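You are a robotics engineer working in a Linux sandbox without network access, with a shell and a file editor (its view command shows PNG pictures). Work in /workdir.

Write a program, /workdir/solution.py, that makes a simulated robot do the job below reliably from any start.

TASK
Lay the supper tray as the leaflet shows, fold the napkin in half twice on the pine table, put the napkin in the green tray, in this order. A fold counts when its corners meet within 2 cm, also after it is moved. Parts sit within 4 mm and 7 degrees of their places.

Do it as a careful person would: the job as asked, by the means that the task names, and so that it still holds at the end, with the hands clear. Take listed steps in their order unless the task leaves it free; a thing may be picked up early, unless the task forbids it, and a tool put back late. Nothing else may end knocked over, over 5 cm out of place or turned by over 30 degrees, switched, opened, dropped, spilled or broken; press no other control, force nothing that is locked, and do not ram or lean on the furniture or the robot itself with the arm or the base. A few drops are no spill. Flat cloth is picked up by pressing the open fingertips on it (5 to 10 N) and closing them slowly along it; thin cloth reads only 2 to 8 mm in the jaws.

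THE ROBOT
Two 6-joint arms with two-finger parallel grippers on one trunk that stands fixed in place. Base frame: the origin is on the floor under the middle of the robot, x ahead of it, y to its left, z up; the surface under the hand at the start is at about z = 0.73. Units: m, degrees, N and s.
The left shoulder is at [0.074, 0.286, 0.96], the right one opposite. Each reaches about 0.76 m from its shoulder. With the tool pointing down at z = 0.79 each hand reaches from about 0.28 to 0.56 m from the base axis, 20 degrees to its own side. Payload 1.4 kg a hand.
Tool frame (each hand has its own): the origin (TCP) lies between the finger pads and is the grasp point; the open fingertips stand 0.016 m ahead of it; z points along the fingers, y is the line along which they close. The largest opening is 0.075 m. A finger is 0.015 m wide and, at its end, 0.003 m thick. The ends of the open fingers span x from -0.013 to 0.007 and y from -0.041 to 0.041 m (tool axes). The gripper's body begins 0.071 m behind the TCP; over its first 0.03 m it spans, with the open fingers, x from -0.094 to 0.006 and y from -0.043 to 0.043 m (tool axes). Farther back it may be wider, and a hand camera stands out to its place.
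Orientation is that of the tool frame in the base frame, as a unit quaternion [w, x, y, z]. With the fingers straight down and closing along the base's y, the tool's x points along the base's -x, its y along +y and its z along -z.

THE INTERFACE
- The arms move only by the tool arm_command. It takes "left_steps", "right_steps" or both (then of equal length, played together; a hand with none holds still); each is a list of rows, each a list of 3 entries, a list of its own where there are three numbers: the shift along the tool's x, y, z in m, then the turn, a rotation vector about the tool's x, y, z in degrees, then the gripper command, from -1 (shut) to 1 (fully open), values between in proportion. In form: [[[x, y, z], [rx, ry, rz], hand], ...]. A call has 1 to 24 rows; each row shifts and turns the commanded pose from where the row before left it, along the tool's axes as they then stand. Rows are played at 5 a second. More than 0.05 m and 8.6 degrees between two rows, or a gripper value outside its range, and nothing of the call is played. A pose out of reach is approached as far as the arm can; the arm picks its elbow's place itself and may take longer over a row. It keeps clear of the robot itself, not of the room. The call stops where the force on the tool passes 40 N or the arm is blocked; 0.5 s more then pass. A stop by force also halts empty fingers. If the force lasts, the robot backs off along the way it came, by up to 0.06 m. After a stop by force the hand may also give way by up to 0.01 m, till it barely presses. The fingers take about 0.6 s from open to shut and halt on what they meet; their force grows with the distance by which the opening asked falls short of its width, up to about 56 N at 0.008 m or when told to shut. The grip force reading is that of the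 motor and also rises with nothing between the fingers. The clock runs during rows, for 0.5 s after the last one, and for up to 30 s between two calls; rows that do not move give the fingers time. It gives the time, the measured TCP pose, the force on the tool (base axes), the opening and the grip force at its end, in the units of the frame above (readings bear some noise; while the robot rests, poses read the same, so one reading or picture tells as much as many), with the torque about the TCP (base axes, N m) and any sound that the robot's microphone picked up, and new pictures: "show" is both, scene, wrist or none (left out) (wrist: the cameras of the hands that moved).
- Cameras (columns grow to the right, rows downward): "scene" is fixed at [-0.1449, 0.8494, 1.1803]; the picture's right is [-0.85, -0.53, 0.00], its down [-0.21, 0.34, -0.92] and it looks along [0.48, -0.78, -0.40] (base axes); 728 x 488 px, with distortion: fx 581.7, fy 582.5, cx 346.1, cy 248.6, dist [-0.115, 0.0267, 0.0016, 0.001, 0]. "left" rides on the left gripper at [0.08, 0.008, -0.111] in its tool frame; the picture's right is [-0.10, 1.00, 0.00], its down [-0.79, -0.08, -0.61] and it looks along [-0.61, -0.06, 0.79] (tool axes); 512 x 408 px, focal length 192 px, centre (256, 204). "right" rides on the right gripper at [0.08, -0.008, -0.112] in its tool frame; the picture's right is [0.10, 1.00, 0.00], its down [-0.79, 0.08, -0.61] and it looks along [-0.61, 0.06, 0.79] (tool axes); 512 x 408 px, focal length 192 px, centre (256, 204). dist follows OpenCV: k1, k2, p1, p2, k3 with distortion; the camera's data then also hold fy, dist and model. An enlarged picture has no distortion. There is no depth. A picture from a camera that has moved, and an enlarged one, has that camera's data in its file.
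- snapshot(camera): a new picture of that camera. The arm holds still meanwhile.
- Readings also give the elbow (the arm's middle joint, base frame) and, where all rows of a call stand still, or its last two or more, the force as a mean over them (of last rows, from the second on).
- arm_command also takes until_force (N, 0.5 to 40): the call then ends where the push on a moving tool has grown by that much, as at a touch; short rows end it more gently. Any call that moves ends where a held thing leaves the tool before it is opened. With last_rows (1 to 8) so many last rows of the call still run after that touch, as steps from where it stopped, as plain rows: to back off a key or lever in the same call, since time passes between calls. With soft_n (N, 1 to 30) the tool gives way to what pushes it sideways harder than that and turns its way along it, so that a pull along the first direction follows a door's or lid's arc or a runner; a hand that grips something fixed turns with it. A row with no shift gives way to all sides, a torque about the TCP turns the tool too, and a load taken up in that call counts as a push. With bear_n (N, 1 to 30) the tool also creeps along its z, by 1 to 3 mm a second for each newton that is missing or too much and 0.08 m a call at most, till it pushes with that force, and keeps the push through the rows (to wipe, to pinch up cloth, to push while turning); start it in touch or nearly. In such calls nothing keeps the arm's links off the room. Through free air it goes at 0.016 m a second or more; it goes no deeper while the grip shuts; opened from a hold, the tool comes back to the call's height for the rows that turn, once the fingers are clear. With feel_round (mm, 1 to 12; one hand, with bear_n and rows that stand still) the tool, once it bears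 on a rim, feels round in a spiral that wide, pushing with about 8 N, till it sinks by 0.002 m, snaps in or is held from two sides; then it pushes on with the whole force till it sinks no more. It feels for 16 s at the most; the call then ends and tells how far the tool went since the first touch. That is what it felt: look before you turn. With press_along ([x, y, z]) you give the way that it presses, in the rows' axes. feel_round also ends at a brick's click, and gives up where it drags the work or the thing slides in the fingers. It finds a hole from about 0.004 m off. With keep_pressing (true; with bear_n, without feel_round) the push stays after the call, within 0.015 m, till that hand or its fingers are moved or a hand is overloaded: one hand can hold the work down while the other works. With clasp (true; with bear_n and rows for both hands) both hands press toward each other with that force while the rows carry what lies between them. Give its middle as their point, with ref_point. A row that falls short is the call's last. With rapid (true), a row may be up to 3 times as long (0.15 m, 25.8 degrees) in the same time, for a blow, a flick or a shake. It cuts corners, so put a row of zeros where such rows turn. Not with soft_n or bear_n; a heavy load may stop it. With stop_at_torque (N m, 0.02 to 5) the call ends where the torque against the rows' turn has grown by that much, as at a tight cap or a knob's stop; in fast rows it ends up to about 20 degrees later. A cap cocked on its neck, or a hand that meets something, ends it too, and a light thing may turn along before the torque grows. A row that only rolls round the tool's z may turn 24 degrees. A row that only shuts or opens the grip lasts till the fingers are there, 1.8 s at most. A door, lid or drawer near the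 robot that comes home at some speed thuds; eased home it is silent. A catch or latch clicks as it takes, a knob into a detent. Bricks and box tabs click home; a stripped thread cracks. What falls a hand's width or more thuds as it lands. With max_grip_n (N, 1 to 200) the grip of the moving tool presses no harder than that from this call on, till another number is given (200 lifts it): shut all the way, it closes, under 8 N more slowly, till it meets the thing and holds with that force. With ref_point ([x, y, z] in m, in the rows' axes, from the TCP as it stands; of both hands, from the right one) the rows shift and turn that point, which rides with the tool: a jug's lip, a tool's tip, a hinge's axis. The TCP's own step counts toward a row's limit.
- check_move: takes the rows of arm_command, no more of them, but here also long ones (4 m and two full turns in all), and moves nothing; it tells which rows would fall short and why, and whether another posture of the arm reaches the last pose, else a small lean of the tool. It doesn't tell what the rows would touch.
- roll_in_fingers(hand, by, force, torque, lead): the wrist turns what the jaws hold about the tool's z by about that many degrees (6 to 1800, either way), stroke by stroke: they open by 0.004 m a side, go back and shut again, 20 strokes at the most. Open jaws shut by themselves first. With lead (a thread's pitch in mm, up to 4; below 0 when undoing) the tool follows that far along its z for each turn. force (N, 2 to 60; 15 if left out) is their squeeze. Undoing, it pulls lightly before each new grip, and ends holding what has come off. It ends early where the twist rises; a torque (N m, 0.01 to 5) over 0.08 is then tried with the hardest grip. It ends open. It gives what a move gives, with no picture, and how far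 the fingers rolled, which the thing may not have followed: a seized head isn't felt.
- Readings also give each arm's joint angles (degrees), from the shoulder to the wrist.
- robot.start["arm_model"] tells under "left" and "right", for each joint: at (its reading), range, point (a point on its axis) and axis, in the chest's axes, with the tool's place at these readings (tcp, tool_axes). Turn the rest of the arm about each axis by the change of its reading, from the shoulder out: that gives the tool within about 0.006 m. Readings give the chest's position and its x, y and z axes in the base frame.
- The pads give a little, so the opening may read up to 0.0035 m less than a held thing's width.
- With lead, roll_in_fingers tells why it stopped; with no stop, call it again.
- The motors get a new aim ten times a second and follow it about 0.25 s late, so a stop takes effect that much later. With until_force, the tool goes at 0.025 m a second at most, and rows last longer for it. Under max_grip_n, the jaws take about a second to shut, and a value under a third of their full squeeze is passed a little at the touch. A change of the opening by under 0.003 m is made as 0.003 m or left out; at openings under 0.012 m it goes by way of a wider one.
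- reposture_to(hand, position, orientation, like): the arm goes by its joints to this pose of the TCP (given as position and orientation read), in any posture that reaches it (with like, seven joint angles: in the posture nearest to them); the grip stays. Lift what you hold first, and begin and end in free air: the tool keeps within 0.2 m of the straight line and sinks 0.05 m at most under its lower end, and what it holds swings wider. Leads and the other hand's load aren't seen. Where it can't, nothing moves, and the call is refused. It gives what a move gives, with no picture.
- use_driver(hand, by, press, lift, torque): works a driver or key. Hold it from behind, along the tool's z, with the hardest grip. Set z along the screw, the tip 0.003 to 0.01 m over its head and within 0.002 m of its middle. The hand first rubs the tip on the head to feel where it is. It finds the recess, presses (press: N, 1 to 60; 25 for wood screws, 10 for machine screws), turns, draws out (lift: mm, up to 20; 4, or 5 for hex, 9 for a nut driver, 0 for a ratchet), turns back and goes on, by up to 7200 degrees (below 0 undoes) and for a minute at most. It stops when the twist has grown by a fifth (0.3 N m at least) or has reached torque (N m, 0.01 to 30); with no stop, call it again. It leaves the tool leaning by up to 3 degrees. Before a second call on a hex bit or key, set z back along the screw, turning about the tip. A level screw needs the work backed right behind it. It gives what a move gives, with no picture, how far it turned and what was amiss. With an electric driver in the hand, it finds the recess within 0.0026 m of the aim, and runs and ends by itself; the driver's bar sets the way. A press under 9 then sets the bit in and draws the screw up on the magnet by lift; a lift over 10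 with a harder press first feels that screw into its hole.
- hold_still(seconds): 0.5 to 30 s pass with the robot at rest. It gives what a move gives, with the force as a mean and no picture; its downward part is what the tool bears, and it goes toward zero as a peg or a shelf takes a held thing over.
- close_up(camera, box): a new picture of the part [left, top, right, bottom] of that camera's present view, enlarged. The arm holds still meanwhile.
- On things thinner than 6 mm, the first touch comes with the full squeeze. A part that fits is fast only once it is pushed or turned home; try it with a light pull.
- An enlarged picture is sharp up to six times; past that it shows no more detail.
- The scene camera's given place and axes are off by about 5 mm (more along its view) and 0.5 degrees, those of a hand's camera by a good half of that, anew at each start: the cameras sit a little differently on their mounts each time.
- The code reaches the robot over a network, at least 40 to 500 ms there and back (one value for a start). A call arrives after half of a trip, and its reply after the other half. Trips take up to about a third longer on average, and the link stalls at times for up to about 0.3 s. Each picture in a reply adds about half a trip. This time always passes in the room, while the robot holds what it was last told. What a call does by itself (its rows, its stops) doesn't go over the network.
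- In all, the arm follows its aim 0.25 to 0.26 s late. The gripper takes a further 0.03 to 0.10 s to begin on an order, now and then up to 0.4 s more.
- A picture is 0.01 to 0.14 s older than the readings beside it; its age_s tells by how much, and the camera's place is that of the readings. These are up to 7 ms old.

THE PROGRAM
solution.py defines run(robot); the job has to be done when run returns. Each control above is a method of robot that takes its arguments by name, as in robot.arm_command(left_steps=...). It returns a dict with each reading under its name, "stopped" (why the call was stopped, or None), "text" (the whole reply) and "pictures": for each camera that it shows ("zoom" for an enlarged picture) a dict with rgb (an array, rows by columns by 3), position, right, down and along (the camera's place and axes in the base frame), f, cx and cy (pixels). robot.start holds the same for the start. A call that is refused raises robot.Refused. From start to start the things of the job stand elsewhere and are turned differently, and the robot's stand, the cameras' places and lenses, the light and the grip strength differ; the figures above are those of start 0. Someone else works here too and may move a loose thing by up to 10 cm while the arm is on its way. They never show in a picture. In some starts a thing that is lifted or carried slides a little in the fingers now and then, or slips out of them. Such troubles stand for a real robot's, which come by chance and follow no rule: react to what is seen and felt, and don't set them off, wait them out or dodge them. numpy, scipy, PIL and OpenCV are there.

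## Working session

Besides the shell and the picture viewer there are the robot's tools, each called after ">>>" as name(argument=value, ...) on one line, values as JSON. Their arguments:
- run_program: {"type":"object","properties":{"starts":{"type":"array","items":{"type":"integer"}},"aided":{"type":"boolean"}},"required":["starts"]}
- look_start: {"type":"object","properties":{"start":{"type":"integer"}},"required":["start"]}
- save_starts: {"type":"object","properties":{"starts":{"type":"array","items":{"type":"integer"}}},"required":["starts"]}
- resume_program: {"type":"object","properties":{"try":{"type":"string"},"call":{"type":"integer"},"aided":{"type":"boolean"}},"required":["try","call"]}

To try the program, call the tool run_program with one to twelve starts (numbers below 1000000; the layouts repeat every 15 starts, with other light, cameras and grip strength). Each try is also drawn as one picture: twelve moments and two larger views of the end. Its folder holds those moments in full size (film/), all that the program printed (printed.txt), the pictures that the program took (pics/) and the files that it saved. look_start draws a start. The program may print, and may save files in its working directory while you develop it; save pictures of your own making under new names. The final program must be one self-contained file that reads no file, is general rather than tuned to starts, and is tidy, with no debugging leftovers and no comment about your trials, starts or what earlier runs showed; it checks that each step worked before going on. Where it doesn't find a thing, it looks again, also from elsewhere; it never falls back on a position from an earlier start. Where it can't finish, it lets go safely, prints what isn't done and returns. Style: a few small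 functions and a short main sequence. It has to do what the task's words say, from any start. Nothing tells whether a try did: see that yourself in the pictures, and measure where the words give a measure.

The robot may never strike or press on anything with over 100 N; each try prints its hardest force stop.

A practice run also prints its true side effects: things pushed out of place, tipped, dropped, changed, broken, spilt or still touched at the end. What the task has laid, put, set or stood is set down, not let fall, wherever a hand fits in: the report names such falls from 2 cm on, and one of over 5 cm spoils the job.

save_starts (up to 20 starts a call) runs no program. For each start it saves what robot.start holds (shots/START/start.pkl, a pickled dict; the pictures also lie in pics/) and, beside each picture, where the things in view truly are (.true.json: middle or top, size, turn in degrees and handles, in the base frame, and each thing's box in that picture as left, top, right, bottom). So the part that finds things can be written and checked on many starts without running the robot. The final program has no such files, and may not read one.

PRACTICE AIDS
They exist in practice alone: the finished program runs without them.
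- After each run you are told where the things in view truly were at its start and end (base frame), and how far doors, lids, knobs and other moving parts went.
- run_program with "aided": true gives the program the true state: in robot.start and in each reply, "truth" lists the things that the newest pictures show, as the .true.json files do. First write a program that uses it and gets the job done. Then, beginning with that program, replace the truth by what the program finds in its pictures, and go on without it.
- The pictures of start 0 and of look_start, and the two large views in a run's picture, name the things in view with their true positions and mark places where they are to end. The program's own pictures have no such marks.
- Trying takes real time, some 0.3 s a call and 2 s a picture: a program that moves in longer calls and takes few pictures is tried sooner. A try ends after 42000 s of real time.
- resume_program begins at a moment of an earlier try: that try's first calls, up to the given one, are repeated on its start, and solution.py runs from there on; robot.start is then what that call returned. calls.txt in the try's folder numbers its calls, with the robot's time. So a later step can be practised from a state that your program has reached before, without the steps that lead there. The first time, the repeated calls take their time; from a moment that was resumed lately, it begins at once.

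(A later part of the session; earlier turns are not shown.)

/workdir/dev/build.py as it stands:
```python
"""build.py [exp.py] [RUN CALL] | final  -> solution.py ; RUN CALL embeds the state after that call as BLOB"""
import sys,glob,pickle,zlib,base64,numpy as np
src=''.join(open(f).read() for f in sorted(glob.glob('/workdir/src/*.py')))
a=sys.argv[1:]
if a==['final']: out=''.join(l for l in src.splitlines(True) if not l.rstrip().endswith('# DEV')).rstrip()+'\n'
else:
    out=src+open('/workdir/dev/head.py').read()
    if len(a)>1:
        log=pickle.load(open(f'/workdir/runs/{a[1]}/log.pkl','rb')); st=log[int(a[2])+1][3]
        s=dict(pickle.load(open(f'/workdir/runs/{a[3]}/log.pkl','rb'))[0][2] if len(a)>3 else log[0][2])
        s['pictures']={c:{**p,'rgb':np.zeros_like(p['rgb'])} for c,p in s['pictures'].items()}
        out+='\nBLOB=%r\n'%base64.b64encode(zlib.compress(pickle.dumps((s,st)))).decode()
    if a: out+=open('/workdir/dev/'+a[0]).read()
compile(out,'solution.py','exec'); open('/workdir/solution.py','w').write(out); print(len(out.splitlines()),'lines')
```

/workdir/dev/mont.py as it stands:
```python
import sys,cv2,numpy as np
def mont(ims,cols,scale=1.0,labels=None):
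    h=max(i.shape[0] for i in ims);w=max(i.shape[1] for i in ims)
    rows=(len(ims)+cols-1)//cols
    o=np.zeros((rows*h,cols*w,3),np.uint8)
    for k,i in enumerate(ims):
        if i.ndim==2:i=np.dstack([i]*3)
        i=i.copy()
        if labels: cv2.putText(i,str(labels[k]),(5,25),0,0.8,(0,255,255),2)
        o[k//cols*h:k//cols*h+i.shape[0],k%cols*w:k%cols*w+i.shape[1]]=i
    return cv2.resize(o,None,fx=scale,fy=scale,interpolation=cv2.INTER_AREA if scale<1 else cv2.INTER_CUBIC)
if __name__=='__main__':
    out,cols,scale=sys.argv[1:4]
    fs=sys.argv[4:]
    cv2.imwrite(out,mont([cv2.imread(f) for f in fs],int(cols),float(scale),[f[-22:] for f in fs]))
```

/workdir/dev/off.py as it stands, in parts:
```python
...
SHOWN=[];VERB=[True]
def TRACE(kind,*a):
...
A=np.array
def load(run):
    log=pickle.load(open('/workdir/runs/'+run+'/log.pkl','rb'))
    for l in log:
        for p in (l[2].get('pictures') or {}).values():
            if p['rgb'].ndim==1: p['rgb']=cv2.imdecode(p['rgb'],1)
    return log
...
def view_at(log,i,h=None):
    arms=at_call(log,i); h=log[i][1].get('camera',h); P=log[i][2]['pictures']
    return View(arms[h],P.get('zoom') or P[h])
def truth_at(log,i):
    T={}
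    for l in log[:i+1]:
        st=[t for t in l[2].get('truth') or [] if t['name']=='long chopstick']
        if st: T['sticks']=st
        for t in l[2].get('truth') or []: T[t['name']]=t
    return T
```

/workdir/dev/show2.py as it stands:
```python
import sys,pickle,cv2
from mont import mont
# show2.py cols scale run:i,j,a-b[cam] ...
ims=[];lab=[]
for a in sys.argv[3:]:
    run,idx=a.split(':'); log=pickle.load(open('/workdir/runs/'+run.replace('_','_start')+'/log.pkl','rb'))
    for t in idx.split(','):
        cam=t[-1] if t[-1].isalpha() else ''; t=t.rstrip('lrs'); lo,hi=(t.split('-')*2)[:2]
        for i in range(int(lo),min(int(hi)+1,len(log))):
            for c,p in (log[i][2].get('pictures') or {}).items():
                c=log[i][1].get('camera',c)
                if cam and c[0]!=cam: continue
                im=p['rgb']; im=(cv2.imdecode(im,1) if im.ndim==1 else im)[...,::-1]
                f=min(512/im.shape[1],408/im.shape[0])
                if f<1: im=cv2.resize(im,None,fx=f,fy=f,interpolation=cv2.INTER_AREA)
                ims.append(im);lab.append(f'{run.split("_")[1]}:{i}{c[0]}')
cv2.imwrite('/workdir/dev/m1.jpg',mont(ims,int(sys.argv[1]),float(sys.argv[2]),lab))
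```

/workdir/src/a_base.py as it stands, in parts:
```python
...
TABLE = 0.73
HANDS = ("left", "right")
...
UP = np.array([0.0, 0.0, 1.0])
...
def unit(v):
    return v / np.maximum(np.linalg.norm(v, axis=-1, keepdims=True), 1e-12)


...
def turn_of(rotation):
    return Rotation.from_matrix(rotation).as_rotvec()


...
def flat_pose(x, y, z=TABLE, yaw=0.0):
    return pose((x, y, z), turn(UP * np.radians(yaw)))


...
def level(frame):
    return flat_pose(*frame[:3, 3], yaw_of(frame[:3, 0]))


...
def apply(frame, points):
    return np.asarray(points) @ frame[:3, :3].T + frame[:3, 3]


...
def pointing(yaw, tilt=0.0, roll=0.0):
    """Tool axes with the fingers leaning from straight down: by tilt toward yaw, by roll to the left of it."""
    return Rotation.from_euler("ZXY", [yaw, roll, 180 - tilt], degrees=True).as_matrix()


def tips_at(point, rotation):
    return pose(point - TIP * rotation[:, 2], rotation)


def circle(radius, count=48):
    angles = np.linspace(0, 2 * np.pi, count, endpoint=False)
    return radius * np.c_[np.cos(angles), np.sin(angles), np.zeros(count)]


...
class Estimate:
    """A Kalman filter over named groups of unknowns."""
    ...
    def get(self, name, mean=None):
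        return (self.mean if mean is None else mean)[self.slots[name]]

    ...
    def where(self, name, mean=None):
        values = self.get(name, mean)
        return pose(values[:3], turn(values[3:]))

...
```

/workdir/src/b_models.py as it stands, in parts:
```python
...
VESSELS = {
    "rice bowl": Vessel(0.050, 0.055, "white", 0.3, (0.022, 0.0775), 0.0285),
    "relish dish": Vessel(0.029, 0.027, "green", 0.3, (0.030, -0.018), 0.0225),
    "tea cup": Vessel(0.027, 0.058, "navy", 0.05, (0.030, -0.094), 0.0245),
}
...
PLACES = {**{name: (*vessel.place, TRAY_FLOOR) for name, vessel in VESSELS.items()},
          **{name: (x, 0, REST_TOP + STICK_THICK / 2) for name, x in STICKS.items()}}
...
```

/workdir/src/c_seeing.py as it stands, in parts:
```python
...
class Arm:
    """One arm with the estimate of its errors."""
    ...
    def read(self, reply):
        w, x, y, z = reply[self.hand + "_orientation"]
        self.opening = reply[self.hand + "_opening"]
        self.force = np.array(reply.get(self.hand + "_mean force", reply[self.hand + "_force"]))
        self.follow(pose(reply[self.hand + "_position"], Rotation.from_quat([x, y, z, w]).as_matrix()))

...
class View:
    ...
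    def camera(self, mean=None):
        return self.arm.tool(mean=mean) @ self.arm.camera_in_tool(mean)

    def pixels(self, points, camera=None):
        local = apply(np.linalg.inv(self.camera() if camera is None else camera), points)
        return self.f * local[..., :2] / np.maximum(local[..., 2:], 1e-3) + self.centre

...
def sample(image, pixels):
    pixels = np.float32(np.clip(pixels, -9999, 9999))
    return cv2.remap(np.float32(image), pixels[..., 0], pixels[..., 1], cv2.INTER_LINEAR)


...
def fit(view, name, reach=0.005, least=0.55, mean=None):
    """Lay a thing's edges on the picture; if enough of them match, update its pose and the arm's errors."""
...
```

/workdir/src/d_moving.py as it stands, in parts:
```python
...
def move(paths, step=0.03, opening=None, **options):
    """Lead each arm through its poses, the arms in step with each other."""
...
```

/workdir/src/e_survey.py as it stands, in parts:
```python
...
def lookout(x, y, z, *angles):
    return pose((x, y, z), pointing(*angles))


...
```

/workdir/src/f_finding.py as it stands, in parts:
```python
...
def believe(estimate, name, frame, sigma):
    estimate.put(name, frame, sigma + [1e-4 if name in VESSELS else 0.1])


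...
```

```bash
cd /workdir; for s in 53 59; do grep "^E" runs/010_start$s/out.txt | sed 's/  */ /g; s/\[-\?0. -\?0. -\?0.\]//; s/\[ 0. -\?0. -\?0.\]//'; done
```

```text
E t=3.4 n=14 [ 70.8 -112.6 -144.5] off [-1. 1.2 1.5] [-0.21 0.31 -0.07 -0.25 0. -0.3 ]
E t=4.2 n=1  off [-0.8 0.2 1. ] [-0.03 0.14 0.03 -0.29 -0.02 -0.24]
E t=5.0 n=1  off [-0.8 0.2 1. ] [-0.03 0.14 0.03 -0.29 -0.02 -0.24]
E t=5.8 n=1  off [-0.8 0.2 1. ] [-0.03 0.14 0.03 -0.29 -0.02 -0.24]
E t=7.0 n=3 [ 0. 0. -12.] off [0.6 1.2 1.7] [-0.18 0.05 0.38 -0.43 0. -0.27]
E t=7.9 n=1  off [0.7 0.7 1.5] [-0.08 0.01 0.38 -0.39 0. -0.28]
E t=8.7 n=1  off [0.7 0.7 1.5] [-0.08 0.01 0.38 -0.39 0. -0.28]
E t=9.5 n=1 [2. 0. 0.] off [-1.2 1. 0.7] [-0.18 0.07 0.03 -0.33 -0.03 -0.39]
E t=10.3 n=1  off [-0.9 0.6 0.8] [-0.1 0.13 -0.01 -0.24 -0.02 -0.31]
E t=11.1 n=1  off [-0.8 0.6 0.8] [-0.1 0.12 0.02 -0.25 -0.02 -0.3 ]
E t=11.9 n=1 [0. 2. 0.] off [-0.9 -0.5 0.9] [ 0.07 0.18 -0.05 -0.24 -0.02 -0.03]
E t=12.7 n=1  off [-0.8 -0.4 0.8] [ 0.05 0.15 -0.03 -0.23 -0.02 -0.04]
E t=13.6 n=1  off [-0.8 -0.4 0.8] [ 0.05 0.15 -0.03 -0.23 -0.02 -0.04]
E t=14.4 n=1 [-1. -1. 0.] off [0.2 0.5 0.8] [-0.08 -0.06 0.28 -0.33 -0.02 -0.17]
E t=15.2 n=1  off [0.2 0.5 0.8] [-0.08 -0.06 0.28 -0.33 -0.02 -0.17]
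E t=16.0 n=1  off [0.2 0.5 0.8] [-0.08 -0.06 0.28 -0.33 -0.02 -0.17]
E t=17.2 n=3 [ 0. 0. 20.] off [-0.3 -0.1 -2.6] [ 0.01 -0.52 0.02 0.16 -0.05 -0.19]
E t=18.0 n=1  off [-0.1 -0.1 -2.7] [ 0.02 -0.57 0.06 0.17 -0.05 -0.19]
E t=18.8 n=1  off [-0.1 -0.1 -2.7] [ 0.02 -0.57 0.06 0.17 -0.05 -0.19]
E t=21.8 n=12 [ 0. 0. -12.] off [0.5 0.2 2.4] [ 0. 0.15 0.41 -0.56 0. -0.2 ]
E t=22.6 n=1  off [0.5 0.2 2.4] [ 0. 0.15 0.41 -0.56 0. -0.2 ]
E t=26.1 n=14 [-131. -21. 4.] off [2.5 1.1 0.3] [-0.06 -0.27 0.31 0.31 0.07 -0.22]
E t=26.9 n=1  off [2.5 1.1 0.3] [-0.06 -0.27 0.31 0.31 0.07 -0.22]
E t=27.7 n=1  off [2.5 1.1 0.2] [-0.06 -0.29 0.3 0.34 0.07 -0.22]
E t=28.5 n=1  off [2.5 1.1 0.2] [-0.06 -0.29 0.3 0.34 0.07 -0.22]
E t=29.7 n=3 [ 0. 0. -12.] off [-0.2 0.2 1.5] [ 0.02 0.25 0.25 -0.56 0.1 -0.06]
E t=30.5 n=1  off [-0.2 0.2 1.5] [ 0.02 0.25 0.25 -0.56 0.1 -0.06]
E t=31.3 n=1  off [-0.2 0.2 1.5] [ 0.02 0.25 0.25 -0.56 0.1 -0.06]
E t=32.1 n=1 [2. 0. 0.] off [-2. 0.6 -0.4] [-0.34 -0.04 -0.1 -0.27 0.02 -0.18]
E t=33.0 n=1  off [-2. 0.1 -0.5] [-0.18 -0.05 -0.13 -0.24 0.02 -0.1 ]
E t=33.8 n=1  off [-2. 0.1 -0.5] [-0.18 -0.05 -0.13 -0.24 0.02 -0.1 ]
E t=34.6 n=1 [0. 2. 0.] off [-2. 0.2 -0.4] [-0.22 -0.02 -0.12 -0.27 0.03 -0.06]
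E t=35.4 n=1  off [-1.9 0.1 -0.5] [-0.14 0.09 -0.21 -0.19 0.08 0.19]
E t=36.2 n=1  off [-1.8 0.1 -0.5] [-0.13 0.06 -0.19 -0.18 0.08 0.2 ]
E t=37.0 n=1 [-1. -1. 0.] off [-0.7 0.8 -0.4] [-0.24 -0.27 0.1 -0.14 0.08 -0.15]
E t=37.9 n=1  off [-0.7 0.8 -0.4] [-0.24 -0.27 0.1 -0.14 0.08 -0.15]
E t=38.7 n=1  off [-0.7 0.8 -0.4] [-0.24 -0.27 0.1 -0.14 0.08 -0.15]
E t=39.9 n=3 [ 0. 0. 20.] off [-1.2 0.2 -1.1] [-0.1 -0.19 -0.15 0.03 0.08 0.07]
E t=40.7 n=1  off [-0.9 0.1 -1.2] [-0.07 -0.12 -0.23 0.2 0.04 0.01]
E t=41.5 n=1  off [-0.9 0.1 -1.1] [-0.07 -0.11 -0.21 0.16 0.04 0.01]
E t=44.5 n=12 [ 0. 0. -12.] off [ 0. -0.1 1.7] [ 0.17 0.38 0.22 -0.55 0.16 0.25]
E t=45.3 n=1  off [0. 0. 1.7] [ 0.14 0.37 0.22 -0.55 0.16 0.22]
E t=3.6 n=14 [ 80. -1.8 -158.4] off [-1.3 -1.3 0.7] [ 0.36 0.2 -0.12 -0.23 0.21 -0.2 ]
E t=4.6 n=1  off [-0.9 -0.8 0.6] [ 0.27 0.11 -0.01 -0.24 0.21 -0.18]
E t=5.6 n=1  off [-0.8 -0.8 0.6] [ 0.28 0.09 0.02 -0.25 0.21 -0.18]
E t=6.6 n=1  off [-0.8 -0.8 0.6] [ 0.28 0.09 0.02 -0.25 0.21 -0.18]
E t=8.1 n=3 [ 0. 0. -12.] off [1.2 0.1 2.3] [ 0.17 0.2 0.38 -0.38 0.26 -0.17]
E t=9.2 n=1  off [1.1 0.1 2.3] [ 0.17 0.21 0.35 -0.37 0.26 -0.17]
E t=10.2 n=1  off [1. 0.1 2.3] [ 0.17 0.23 0.32 -0.36 0.26 -0.17]
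E t=11.2 n=1 [2. 0. 0.] off [-1.6 0. 1.1] [ 0.17 0.28 -0.13 -0.31 0.32 -0.18]
E t=12.2 n=1  off [-1.5 0. 1.1] [ 0.17 0.26 -0.1 -0.32 0.32 -0.17]
E t=13.2 n=1  off [-1.5 0. 1.1] [ 0.17 0.26 -0.1 -0.32 0.32 -0.17]
E t=14.2 n=1 [0. 2. 0.] off [-1.4 -1.4 1.1] [ 0.39 0.28 -0.13 -0.31 0.32 0.18]
E t=15.2 n=1  off [-1.4 -1. 1.1] [ 0.32 0.27 -0.12 -0.31 0.33 0.12]
E t=16.2 n=1  off [-1.4 -1. 1.2] [ 0.32 0.28 -0.11 -0.33 0.33 0.12]
E t=17.3 n=1 [-1. -1. 0.] off [-0.3 -0.2 1.2] [ 0.21 0.06 0.23 -0.45 0.32 0.01]
E t=18.2 n=1  off [-0.3 -0.2 1.2] [ 0.21 0.06 0.23 -0.45 0.32 0.01]
E t=19.3 n=1  off [-0.3 -0.2 1.2] [ 0.21 0.06 0.23 -0.45 0.32 0.01]
E t=20.6 n=3 [ 0. 0. 20.] off [-0.6 0. -2.3] [ 0.11 -0.35 -0.11 0.21 0.2 -0.1 ]
E t=21.7 n=1  off [-0.3 0.1 -2.5] [ 0.16 -0.35 -0.15 0.33 0.32 -0.04]
E t=22.6 n=1  off [-0.3 0.1 -2.4] [ 0.16 -0.33 -0.14 0.31 0.32 -0.04]
E t=25.8 n=12 [ 0. 0. -12.] off [0.8 0. 2.6] [ 0.16 0.2 0.42 -0.54 0.24 -0.05]
E t=26.9 n=1  off [0.7 0. 2.6] [ 0.16 0.22 0.4 -0.53 0.24 -0.05]
E t=30.5 n=14 [-131. -21. 4.] off [ 1. -0.5 0.9] [ 0.43 0.2 0.14 -0.05 0.18 0.02]
E t=31.8 n=1  off [1.2 0.5 1.1] [ 0.17 0.29 0.15 -0.04 0.23 0.01]
E t=32.8 n=1  off [1.2 0.5 1.1] [ 0.17 0.29 0.15 -0.04 0.23 0.01]
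E t=33.7 n=1  off [1.2 0.5 1.1] [ 0.17 0.29 0.15 -0.04 0.23 0.01]
E t=35.2 n=3 [ 0. 0. -12.] off [-0.2 -0.2 1.9] [ 0.21 0.45 0.22 -0.64 0.16 0.04]
E t=36.2 n=1  off [-0.3 0. 1.9] [ 0.14 0.47 0.21 -0.64 0.16 -0.03]
E t=37.2 n=1  off [-0.4 0. 1.9] [ 0.13 0.49 0.2 -0.65 0.16 -0.04]
E t=38.3 n=1 [2. 0. 0.] off [-2.3 -0.6 0.3] [ 0.19 0.24 -0.09 -0.53 0.18 0.02]
E t=39.2 n=1  off [-2.4 -0.2 0.3] [ 0.09 0.39 -0.18 -0.48 0.24 0.1 ]
E t=40.2 n=1  off [-2.3 -0.2 0.3] [ 0.1 0.36 -0.16 -0.48 0.24 0.1 ]
E t=41.3 n=1 [0. 2. 0.] off [-2.7 -0.6 0.1] [ 0.12 0.37 -0.24 -0.5 0.18 0.29]
E t=42.3 n=1  off [-2.7 -0.7 0.1] [ 0.16 0.37 -0.25 -0.5 0.18 0.32]
E t=43.3 n=1  off [-2.7 -0.6 0.2] [ 0.12 0.38 -0.23 -0.53 0.18 0.29]
E t=44.3 n=1 [-1. -1. 0.] off [-2.1 -0.4 0.1] [ 0.17 -0.02 0.06 -0.56 0.22 0.01]
E t=45.3 n=1  off [-1.7 0.3 0.2] [-0.06 0.05 0.03 -0.45 0.18 -0.06]
E t=46.4 n=1  off [-1.7 0.3 0.2] [-0.06 0.05 0.03 -0.45 0.18 -0.06]
E t=47.9 n=3 [ 0. 0. 20.] off [-0.3 0.1 -0.3] [ 0.19 0.03 -0.05 0.01 0.26 0.19]
E t=48.9 n=1  off [-0.1 0.2 -0.3] [ 0.17 -0.02 -0.01 0.02 0.26 0.17]
E t=50.0 n=1  off [-0.1 0.2 -0.3] [ 0.08 0.03 -0.07 0.08 0.16 0.08]
E t=53.1 n=12 [ 0. 0. -12.] off [-0.4 -0.1 1.6] [ 0.15 0.45 0.14 -0.54 0.16 0.15]
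E t=54.1 n=1  off [-0.6 0.4 1.6] [-0.03 0.48 0.11 -0.55 0.16 0.05]
```

```bash
cd /workdir/dev
grep -n "spot first" -B3 ../runs/009_start50/out.txt | head -3; grep "close_up" ../runs/009_start50/out.txt | cut -d' ' -f1 | paste -s -d' '; grep -A3 "spot first" ../runs/009_start56/out.txt; grep "out of reach" ../runs/009_start56/out.txt | head -1
python3 - <<'EOF'
import pickle
log=pickle.load(open('../runs/009_start56/log.pkl','rb')); print(log[-1][2]['text'][:700])
log=pickle.load(open('../runs/009_start45/log.pkl','rb'))
print([(i,l[0][:4],t['centre']) for i,l in enumerate(log[:24]) for t in l[2].get('truth') or [] if t['name']=='rice bowl'])
EOF
grep "^#" ../runs/009_start45/out.txt | sed -n 6,16p | cut -c1-60
```

```text
243-#111 snapshot {'camera': 'right'}
244-   fit r tray 13 12 12 0.07 arm [ 0.8 -0.5  0.5] [-0.1 -0.1  0.1] at [ 0.3838 -0.2826  0.7301] [ 0.   0.  -0.4]
245-   fit r green tray 29 29 29 0.09 arm [ 0.  -0.6  1.5] [ 0.3 -0.1 -0.1] at [0.4067 0.3021 0.73  ] [ 0.   0.  14.8]
#12 #25 #30 #41 #44 #60 #67 #78 #81 #94 #98 #109 #114 #128 #134 #144 #149 #163 #170 #179
   spot first chopstick [ 0.657  0.23   0.018 11.   ]
   fit r first chopstick 64 64 64 0.22 arm [ 0.2 -0.  -0.6] [-0.1 -0.  -0. ] at [0.2298 0.0184 0.7466] [ 0.3 -0.  10.8]
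   ERR first chopstick est-true [ 3.3  1.8 -0.5] true-place [ -9.5 295.   -4.5] tilt 0.3 0 yaw 10.9 101.0
   plan first chopstick 1.83 tilt 0 spins 0.0 0.0 [-0.    -0.012  0.012]
<run_path>.Failed: a move was stopped: right hand out of reach, approached as far as the arm can
t: 132.2
left_position: [0.3274, 0.3226, 0.926]
left_orientation: [-0.042, 0.033, 0.998, -0.013]
left_force: [0.3, 0.1, 0.1]
left_wrist_torque: [0.01, -0.04, -0.02]
left_opening: 0.0749
left_grip_force: 0.1
left_joint angles: [-4.1, 14.5, 0.0, 101.6, 68.9, 89.1, -8.0]
left_elbow: [0.1461, 0.3059, 1.216]
right_position: [0.2281, -0.0061, 0.8193]
right_orientation: [0.02, 0.748, -0.663, -0.001]
right_force: [2.0, 2.0, -0.9]
right_wrist_torque: [-0.07, -0.01, -0.03]
right_opening: 0.0201
right_grip_force: 0.0
right_joint angles: [63.9, 33.0, 0.0, 100.0, 49.2, 89.3, -33.0]
right_elbow: [0.132, -0.1531, 1.182]
right hand out of reach, approached as far as the arm can: row 9 (row 9: the arm would 
[(0, 'star', [0.555, -0.229, 0.757]), (1, 'arm_', [0.555, -0.229, 0.757]), (2, 'arm_', [0.555, -0.229, 0.757]), (3, 'arm_', [0.555, -0.229, 0.757]), (4, 'arm_', [0.555, -0.229, 0.757]), (5, 'arm_', [0.555, -0.229, 0.757]), (6, 'arm_', [0.555, -0.229, 0.757]), (7, 'snap', [0.555, -0.229, 0.757]), (8, 'arm_', [0.555, -0.229, 0.757]), (9, 'snap', [0.555, -0.229, 0.757]), (10, 'clos', [0.555, -0.229, 0.757]), (11, 'arm_', [0.601, -0.265, 0.757]), (12, 'arm_', [0.624, -0.283, 0.757]), (13, 'arm_', [0.624, -0.283, 0.757]), (14, 'arm_', [0.624, -0.283, 0.757]), (15, 'arm_', [0.624, -0.283, 0.757]), (16, 'snap', [0.624, -0.283, 0.757]), (17, 'arm_', [0.624, -0.283, 0.757]), (18, 'arm_', [0.624, -0.283, 0.757]), (19, 'snap', [0.624, -0.283, 0.757]), (20, 'arm_', [0.624, -0.283, 0.757]), (21, 'snap', [0.624, -0.283, 0.757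]), (22, 'clos', [0.624, -0.283, 0.757]), (23, 'arm_', [0.624, -0.283, 0.757])]
#6 t=28.1   r9 [ 0.467 -0.278  0.927] F[-1.6, 0.6, -0.6] o=7
#7 snapshot {'camera': 'right'}
#8 t=34.8   r12 [ 0.508 -0.223  0.838] F[-0.2, 0.0, 0.2] o=2
#9 snapshot {'camera': 'right'}
#10 close_up {'camera': 'right', 'box': [160, 90, 285, 215]}
#11 t=36.9   r2 [ 0.507 -0.22   0.817] F[1.1, 0.1, 0.0] o=29
#12 t=37.9   r1 [ 0.507 -0.22   0.812] F[-2.1, -1.2, -0.2] o
#13 t=39.0   r1 [ 0.51  -0.221  0.814] F[-1.5, -0.1, -0.2] o
#14 t=40.5   r4 [ 0.509 -0.22   0.786] F[-1.6, -0.1, -0.1] o
#15 t=41.5   r1 [ 0.509 -0.22   0.784] F[1.8, 0.4, 0.0] o=29
#16 snapshot {'camera': 'right'}
```

```bash
cd /workdir/dev; python3 - <<'EOF'
import pickle
log=pickle.load(open('../runs/009_start56/log.pkl','rb')); print(log[-1][2]['text'][630:1100]); print(len(log[-1][1]['right_steps']))
EOF
python3 show2.py 4 .8 009_50:111,114,127,128,143,179,25,60,94,109,81,7
```

```text
 reach, approached as far as the arm can: row 9 (row 9: the arm would meet the robot's body; short by 0.01 m and 0.0 degrees)
right joints allow a turn about the tool's z of: [160.0, -40.0]
chest position: [0.0, -0.0, 0.96]
chest axes: [[1.0, 0.0, 0.0], [0.0, 1.0, 0.0], [0.0, 0.0, 1.0]]
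9
```

View /workdir/dev/m1.jpg

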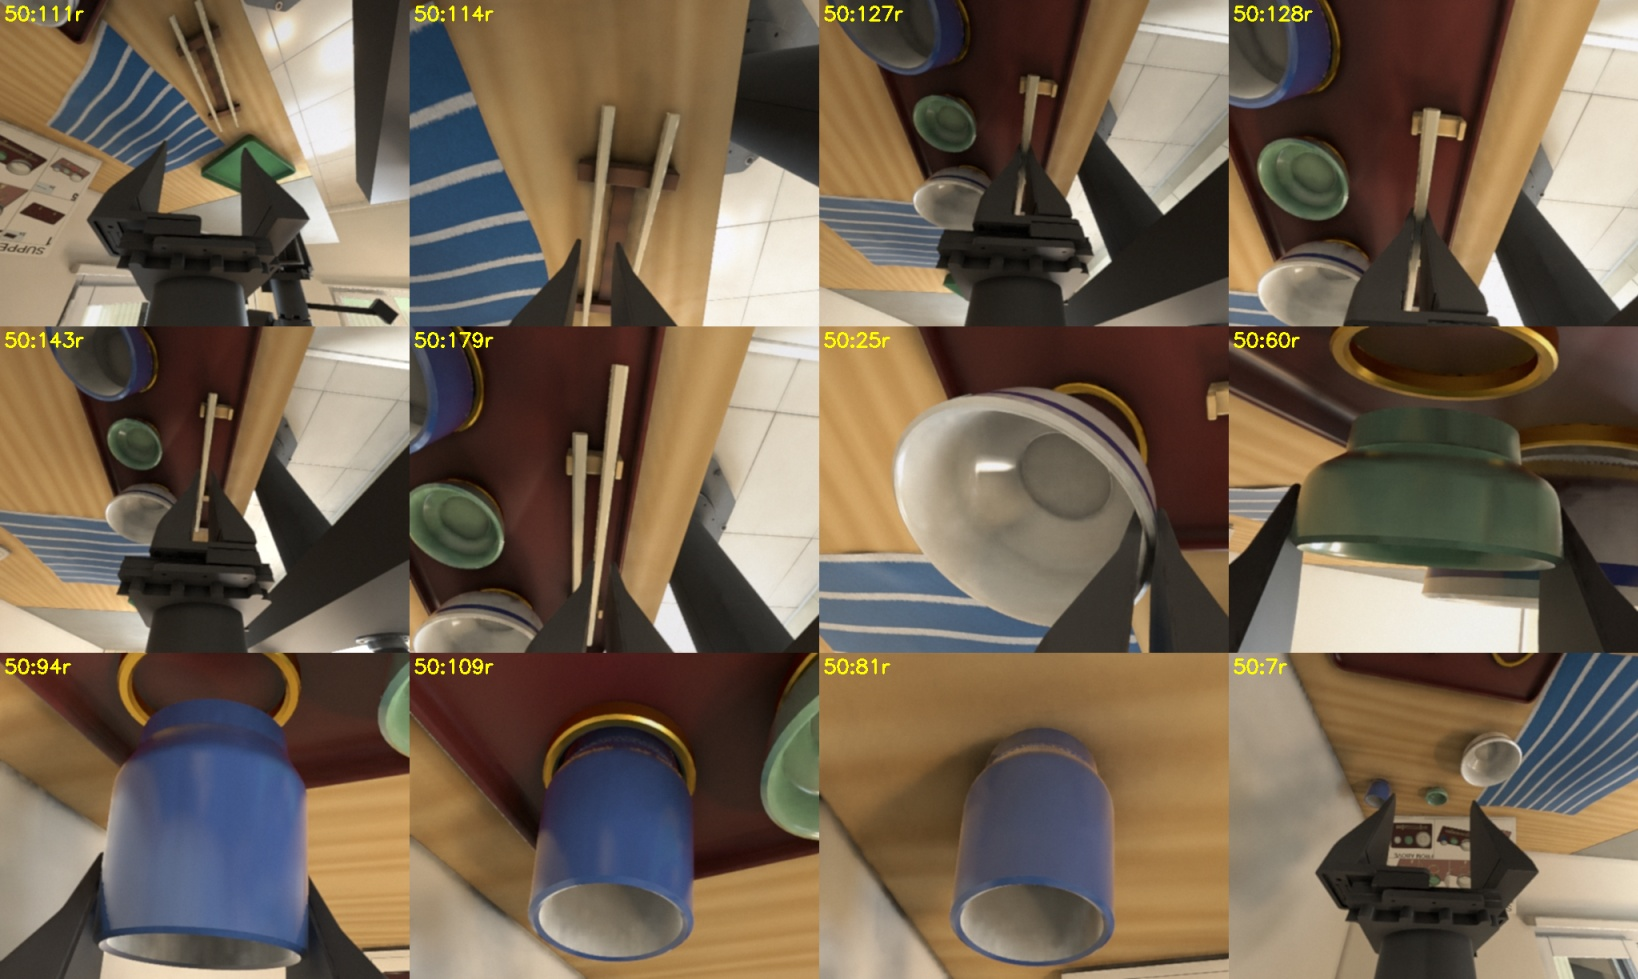

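```bash
cd /workdir/dev; python3 - <<'EOF'
import pickle,glob
n=0
for f in sorted(glob.glob('../runs/00[2-5]*/log.pkl')):
    for l in pickle.load(open(f,'rb')):
        if l[0]=='check_move' and n<4: n+=1; print({k:v for k,v in l[2].items() if k!='text'})
EOF
cat > t9.py <<'EOF'
from off import *
VERB[0]=False
# for zooms of standing things: free z, to see the size bias of each model
rows={}
for s in (50,51,53,56,59):
    run=f'009_start{s}'; log=load(run); txt=open(f'../runs/{run}/out.txt').read().splitlines()
    for k,l in enumerate(txt):
        if 'close_up' in l and 'fit r' in txt[k+1]:
            i=int(l.split()[0][1:]); name=next(n for n in PLACES if n in txt[k+1]); v=view_at(log,i); e=v.arm.estimate; T=truth_at(log,i)
            fit(v,name,.008); believe(e,name,level(e.where(name)),[.01,.01,.01,.003,.003]); ok=fit(v,name,.003)
            tr=T['supper tray']; W=np.linalg.inv(flat_pose(*tr['centre'][:2],TABLE,tr['yaw']+90)); L=np.linalg.inv(e.where('tray'))@e.where(name)
            h=VESSELS[name].height/2 if name in VESSELS else 0; c=apply(L,[0,0,h])
            t=T[name] if name in VESSELS else min(T['sticks'],key=lambda t:np.linalg.norm(apply(W,t['centre'])-c))
            d=c-apply(W,t['centre']); ray=apply(e.where(name),[0,0,2*h])-v.camera()[:3,3]
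            if t['tilt']<=1 and np.linalg.norm(c[:2])<.15: rows.setdefault(name[-5:],[]).append([s,i,np.degrees(np.arcsin(-unit(ray)[2])),100*d@unit(ray)/np.linalg.norm(ray),*d*1e3,TRACE.last[1],TRACE.last[3]])
for n,r in rows.items(): print(n); print(np.round(r,1))
EOF
python3 t9.py | sed 's/  */ /g'
```

```text
 bowl
[[50. 41. 56.8 -0. -1.2 -0.7 -0.9 43. 39. ]
 [51. 31. 47.2 -0.2 -2.3 -0.3 -1.7 34. 33. ]
 [51. 38. 46.3 -0.6 -2.2 -0.6 -0.9 34. 34. ]
 [51. 49. 56.4 0.5 -0.4 -0.7 -1.3 41. 41. ]
 [53. 27. 44.7 -0.1 -1.8 -1. -1.8 34. 32. ]
 [53. 35. 54.8 0.7 -0.1 -0.5 -1.8 42. 41. ]
 [56. 27. 47.5 0.5 -0.3 -0.8 -1.8 35. 34. ]
 [56. 34. 47.4 0.4 -0.8 -0.6 -1.8 36. 34. ]
 [56. 43. 57.3 0.3 -0.6 -1.3 -1.5 43. 43. ]
 [59. 30. 45.7 -0.8 -2.5 -1.1 -1.1 34. 33. ]]
 dish
[[50. 78. 23.1 -2.2 -2.3 -3.2 -0.9 38. 28. ]
 [51. 65. 4.5 -1.6 -1.2 -1.9 -0.9 30. 20. ]
 [51. 72. 3.7 -1.9 -1. -2.4 -1.9 16. 12. ]
 [51. 83. 25.7 -1.8 -1.7 -2.5 -0.5 40. 34. ]
 [53. 49. 53.2 -0.6 -0.4 2.7 -1. 30. 21. ]
 [53. 66. 72. -0.1 0.3 0.7 0. 48. 48. ]
 [56. 60. 43.9 -5.2 -4.7 6.1 1.9 28. 18. ]
 [56. 75. 61.7 -0.4 -1.2 0.9 0.1 48. 48. ]
 [59. 72. 53.6 -0.2 -1. 1.4 -0.9 48. 48. ]]
a cup
[[ 50. 94. 9.8 3. 3. -2. -3.6 51. 38. ]
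 [ 50. 98. 9.5 1.6 1.5 -1. -2.4 48. 34. ]
 [ 50. 109. 28.6 2.2 1.8 -0.9 -3.3 75. 73. ]
 [ 51. 98. 39.4 -0.2 0. 1.3 -1.1 46. 46. ]
 [ 51. 102. 39.9 1.2 -0. -0.1 -2.2 46. 46. ]
 [ 51. 113. 52.8 0.3 0. 1.3 -1.5 76. 76. ]
 [ 53. 84. 28.8 -1.5 -2.1 2.3 -1.6 47. 46. ]
 [ 53. 90. 29.5 -0.2 -0.8 1.2 -2. 48. 46. ]
 [ 53. 101. 44.9 0.1 -0.7 0.6 -1.2 76. 75. ]
 [ 56. 91. 49.1 0.8 -0.2 -1.1 -2.2 42. 42. ]
 [ 56. 98. 49.8 1.6 0.7 -1.2 -3.2 42. 42. ]
 [ 56. 106. 60.9 0.8 0.7 -1.1 -1.8 73. 72. ]
 [ 59. 86. 39. -0.5 -1.2 1.8 -1.3 44. 44. ]
 [ 59. 90. 38.8 -0.3 -1.2 1.7 -1.7 44. 44. ]
 [ 59. 99. 52.1 0.5 -0.7 0.9 -1.7 76. 75. ]]
stick
[[ 50. 128. 52.8 -8.8 1.1 -30.4 -6. 25. 13. ]
 [ 50. 134. 52.4 -7.8 1. -28.4 -6.7 25. 13. ]
 [ 50. 144. 59.3 -10.7 0.8 -26.6 7.6 41. 29. ]
 [ 50. 163. 50.2 -2.9 0.7 -0.3 5.2 25. 25. ]
 [ 50. 179. 56.1 -2.7 1.6 -0.1 5.7 37. 37. ]
 [ 51. 132. 50.5 -2. 1. -1.3 2.5 25. 25. ]
 [ 51. 144. 58.4 -2.4 0.9 -1.2 4.2 36. 36. ]
 [ 51. 161. 50. -3. 1.6 -1.4 4.2 25. 25. ]
 [ 51. 176. 57.8 -2.6 0.5 -0.3 5.3 34. 34. ]
 [ 53. 117. 41.1 -1.6 0.9 -0.2 3.2 24. 24. ]
 [ 53. 132. 49.8 -2.1 2.1 -0.8 4.1 40. 39. ]
 [ 53. 151. 50.5 -1.6 1. 0.7 3.4 26. 26. ]
 [ 53. 168. 57.4 -2.5 1.4 -0.1 5.3 45. 44. ]
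 [ 59. 133. 59.5 -0.4 -0.7 0.2 0.7 38. 38. ]
 [ 59. 149. 50.4 -1.6 -0.9 -0. 2.9 25. 25. ]
 [ 59. 164. 58.7 -1. -0.2 0.5 1.7 37. 37. ]]
```

```bash
cd /workdir/dev; cat > t10.py <<'EOF'
from off import *
VERB[0]=False
for s,ii in ((56,(60,75)),(53,(49,38)),(51,(65,83)),(59,(59,44))):
    run=f'009_start{s}'; log=load(run)
    for i in ii:
        while log[i][0]!='close_up': i+=1
        v=view_at(log,i); print(s,i,fit(v,'relish dish',.008),TRACE.last)
cv2.imwrite('m1.jpg',mont(SHOWN,4,.38))
EOF
python3 t10.py
```

```text
56 60 True ('relish dish', 30, 30, 25, 0.3)
56 75 True ('relish dish', 48, 48, 48, 0.03)
53 49 True ('relish dish', 30, 30, 26, 0.19)
53 38 True ('relish dish', 48, 46, 46, 0.08)
51 65 True ('relish dish', 32, 19, 18, 0.05)
51 83 True ('relish dish', 40, 36, 35, 0.08)
59 61 True ('relish dish', 31, 24, 23, 0.14)
59 44 True ('relish dish', 48, 39, 39, 0.01)
```

View /workdir/dev/m1.jpg

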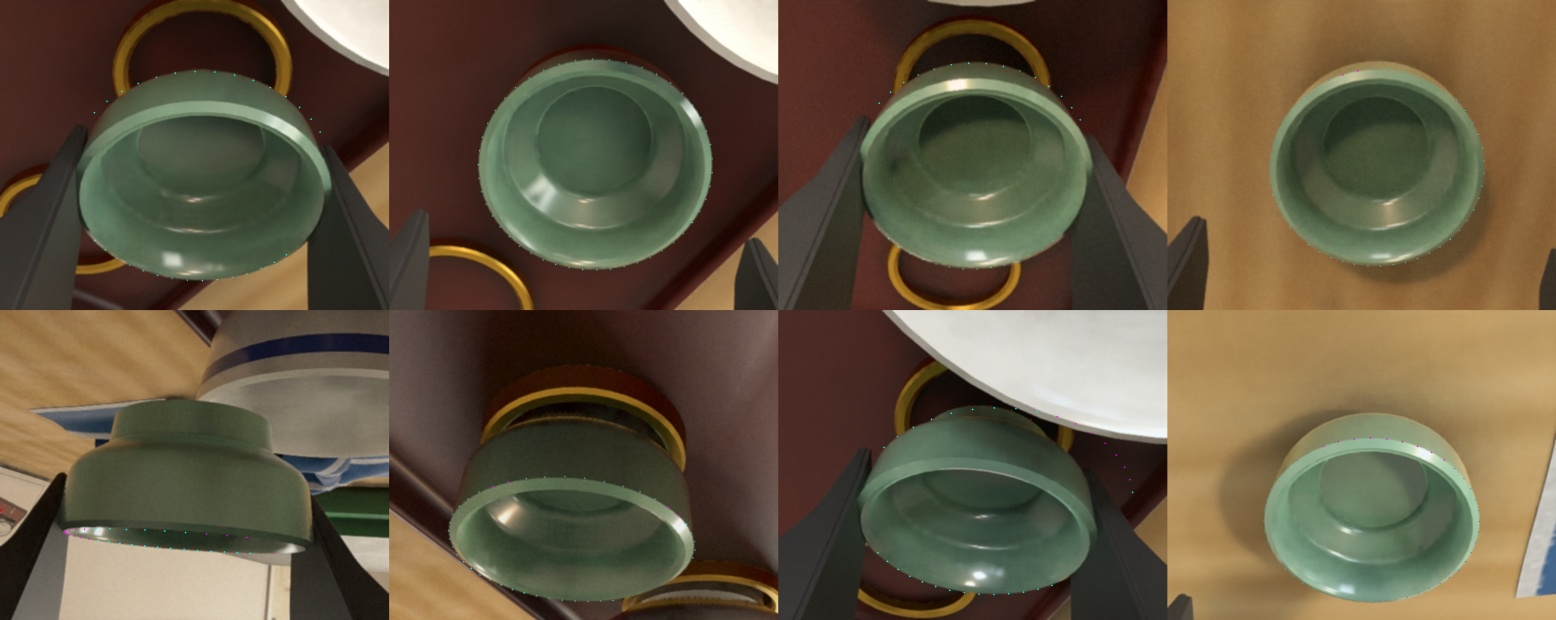

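```bash
cd /workdir/dev; cat > t10.py <<'EOF'
from off import *
VERB[0]=False; R=[]
for s,i,n in ((51,65,'relish dish'),(50,94,'tea cup'),(51,64,'rice bowl'),(50,59,'rice bowl')):
    log=load(f'009_start{s}'); v=view_at(log,i); e=v.arm.estimate; T=truth_at(log,i)
    c=apply(e.where('tray'),A(T[n]['centre'])-[*T['supper tray']['centre'][:2],TABLE])-UP*VESSELS[n].height/2
    u=unit(np.cross(c-v.camera()[:3,3],UP)); a,z=np.meshgrid(np.arange(-60,60,.2),np.arange(65,-5,-.2))
    im=np.uint8(np.clip(sample(v.rgb,v.pixels(c+a[...,None]*u/1e3+z[...,None]*UP/1e3))[...,::-1]*1.4,0,255)).copy()
    for x in range(0,600,50):
        for y in range(25,350,50): cv2.circle(im,(x,y),2 if x!=300 and y!=325 else 3,(0,255,255),-1)
    R.append(im); print(T[n]['tilt'],v.camera()[:3,3]-c)
cv2.imwrite('m1.jpg',mont(R,2,1))
EOF
python3 t10.py
```

```text
1 [-0.0578 -0.1201  0.0363]
0 [-0.1186  0.0578  0.0779]
0 [-0.0485 -0.2132  0.1164]
0 [-0.0568 -0.2202  0.059 ]
```

View /workdir/dev/m1.jpg

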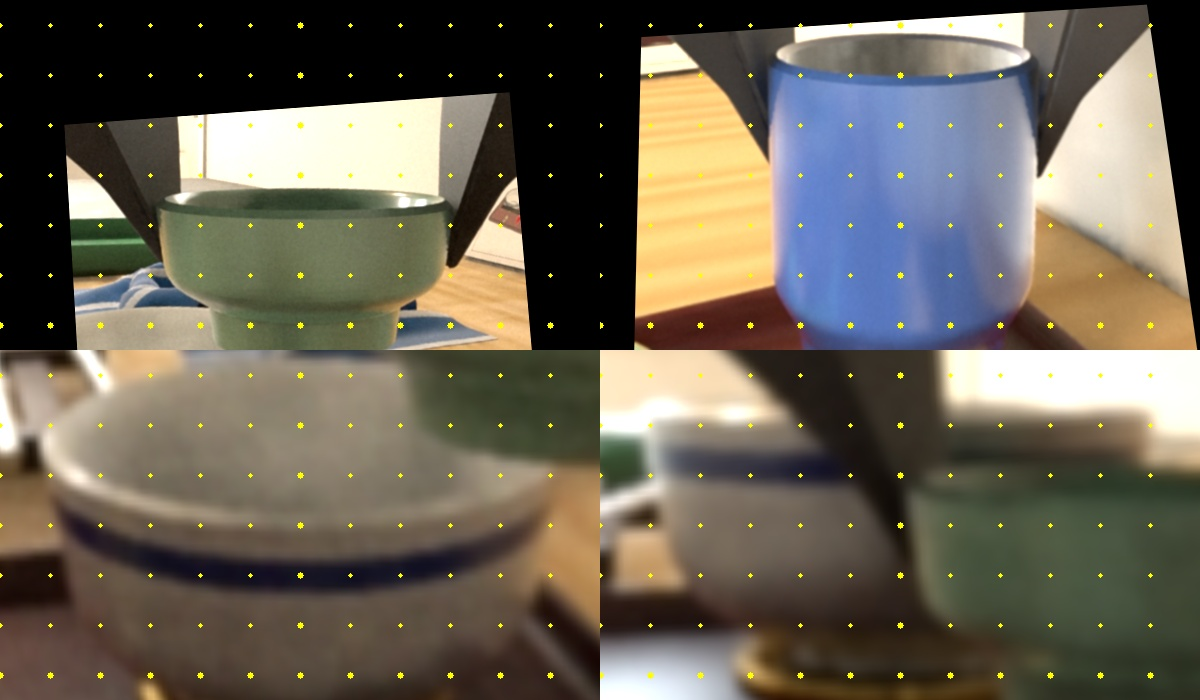

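```bash
cd /workdir/dev; cat > e8.py <<'EOF'
def main(r):
    est=Estimate(); arms=[Arm(r,h,est) for h in HANDS]; r.arms=arms; left,right=arms
    move({left:[lookout(.33,.4,.92,0,0)]}); move({right:[lookout(.3,-.05,.9,60,0)]})
    shown=set()
    def ok(t):
        s=np.linalg.inv(right.aim)@t
        x=r.r.check_move(right_steps=[[s[:3,3].tolist(),np.degrees(turn_of(s[:3,:3])).tolist(),-.47]])
        k=tuple(x)
        if k not in shown: shown.add(k); print(x)
        return 'short by' not in x['text']
    for y in (.09,0,-.09,-.3):
      for yaw in (65,90,115):
        o=[]
        for tilt,roll in ((0,0),(-20,0),(20,0),(0,10),(0,20)):
            x=.25
            while x>.165 and ok(tips_at(A([x,y,.743]),pointing(yaw,tilt,roll))): x-=.01
            o.append(round(x+.01,2))
        print(y,yaw,o)
EOF
python3 build.py e8.py
```

```text
953 lines
```

>>> run_program(starts=[56], aided=true)

```text
start 56: the program ran to its end; ended at 33 s after 224 calls; force stops 0; side effects: none; picture: runs/011_start56/film.png
truly, at the start (base frame, m): rice bowl middle [0.57, -0.18, 0.757], turned -69.0 degrees; relish dish middle [0.514, -0.416, 0.743], turned 4.0 degrees; tea cup middle [0.516, -0.33, 0.759], turned -162.0 degrees; long chopstick middle [0.223, 0.01, 0.747], turned 101.0 degrees; long chopstick middle [0.26, 0.017, 0.747], turned 101.0 degrees; napkin middle [0.452, 0.048, 0.73], its own corners [[0.608, -0.129, 0.731], [0.627, 0.193, 0.731], [0.305, 0.218, 0.731], [0.286, -0.104, 0.731]], 100% lying open; pine table top [0.548, -0.01, 0.73], turned 90.0 degrees; basket top [0.296, 0.334, 0.735], turned -92.0 degrees; chopstick stand middle [0.242, 0.013, 0.736], turned -79.0 degrees; supper tray middle [0.283, -0.285, 0.742],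 turned -90.0 degrees; green tray middle [0.296, 0.334, 0.745], turned -92.0 degrees
truly, at the end (base frame, m): rice bowl middle [0.57, -0.18, 0.757], turned -69.0 degrees; relish dish middle [0.514, -0.416, 0.743], turned 4.0 degrees; tea cup middle [0.516, -0.33, 0.759], turned -162.0 degrees; long chopstick middle [0.223, 0.01, 0.747], turned 101.0 degrees; long chopstick middle [0.26, 0.017, 0.747], turned 101.0 degrees; napkin middle [0.452, 0.048, 0.73], its own corners [[0.608, -0.129, 0.731], [0.627, 0.193, 0.731], [0.305, 0.218, 0.731], [0.286, -0.104, 0.731]], 100% lying open; pine table top [0.548, -0.01, 0.73], turned 90.0 degrees; basket top [0.296, 0.334, 0.735], turned -92.0 degrees; chopstick stand middle [0.242, 0.013, 0.736], turned -79.0 degrees; green tray middle [0.296, 0.334, 0.745], turned -92.0 degrees; supper tray middle [0.283, -0.285, 0.742], turned -90.0 degrees
```

```bash
cd /workdir; cut -c1-700 runs/011_start56/out.txt
```

```text
#1 t=3.0   l12 [0.325 0.4   0.921] F[-1.1, -1.2, -0.1] o=74.9 g=0
#2 t=5.3   r8 [ 0.3   -0.05   0.902] F[-2.0, -2.2, -0.4] o=74.9 g=0
{'stopped': None, 'text': 'every row is in reach', 'every row is in reach': '', 'truth': [{'name': 'rice bowl', 'centre': [0.57, -0.18, 0.757], 'size': [0.1, 0.098, 0.055], 'yaw': -69.0, 'tilt': 0, 'foot_top_z': [0.73, 0.785]}, {'name': 'relish dish', 'centre': [0.514, -0.416, 0.743], 'size': [0.058, 0.057, 0.027], 'yaw': 4.0, 'tilt': 0, 'foot_top_z': [0.73, 0.757]}, {'name': 'tea cup', 'centre': [0.516, -0.33, 0.759], 'size': [0.054, 0.053, 0.058], 'yaw': -162.0, 'tilt': 0, 'foot_top_z': [0.73, 0.788]}, {'name': 'long chopstick', 'centre': [0.223, 0.01, 0.747], 'size': [0.21, 0.007, 0.007], 'yaw': 101.0, 'tilt': 0, 'foot_top_z': [0.743, 0.75]}, {'name': 'long chopstick',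 'centre': [0.26, 0.
{'stopped': None, 'text': "right hand would fall short: row 1 (row 1: the arm would meet the robot's body; short by 0.008 m and 0.0 degrees; no clear posture reaches the last pose from here; it does with the tool turned by [-14.0, 6.0, 0.0] degrees about the base axes)", 'right hand would fall short': "row 1 (row 1: the arm would meet the robot's body; short by 0.008 m and 0.0 degrees; no clear posture reaches the last pose from here; it does with the tool turned by [-14.0, 6.0, 0.0] degrees about the base axes)", 'truth': [{'name': 'rice bowl', 'centre': [0.57, -0.18, 0.757], 'size': [0.1, 0.098, 0.055], 'yaw': -69.0, 'tilt': 0, 'foot_top_z': [0.73, 0.785]}, {'name': 'relish dish', 'centre'
0.09 65 [0.23, 0.26, 0.24, 0.22, 0.2]
0.09 90 [0.23, 0.26, 0.23, 0.22, 0.2]
0.09 115 [0.26, 0.26, 0.25, 0.25, 0.24]
0 65 [0.23, 0.22, 0.24, 0.21, 0.2]
0 90 [0.23, 0.23, 0.23, 0.22, 0.2]
0 115 [0.26, 0.26, 0.25, 0.25, 0.24]
-0.09 65 [0.23, 0.22, 0.24, 0.21, 0.2]
-0.09 90 [0.23, 0.23, 0.23, 0.22, 0.2]
-0.09 115 [0.26, 0.26, 0.25, 0.25, 0.24]
-0.3 65 [0.23, 0.22, 0.24, 0.22, 0.2]
-0.3 90 [0.23, 0.23, 0.23, 0.22, 0.2]
-0.3 115 [0.26, 0.26, 0.26, 0.25, 0.24]
wall 107.25073981285095 cpu 0.33668753000000007
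```

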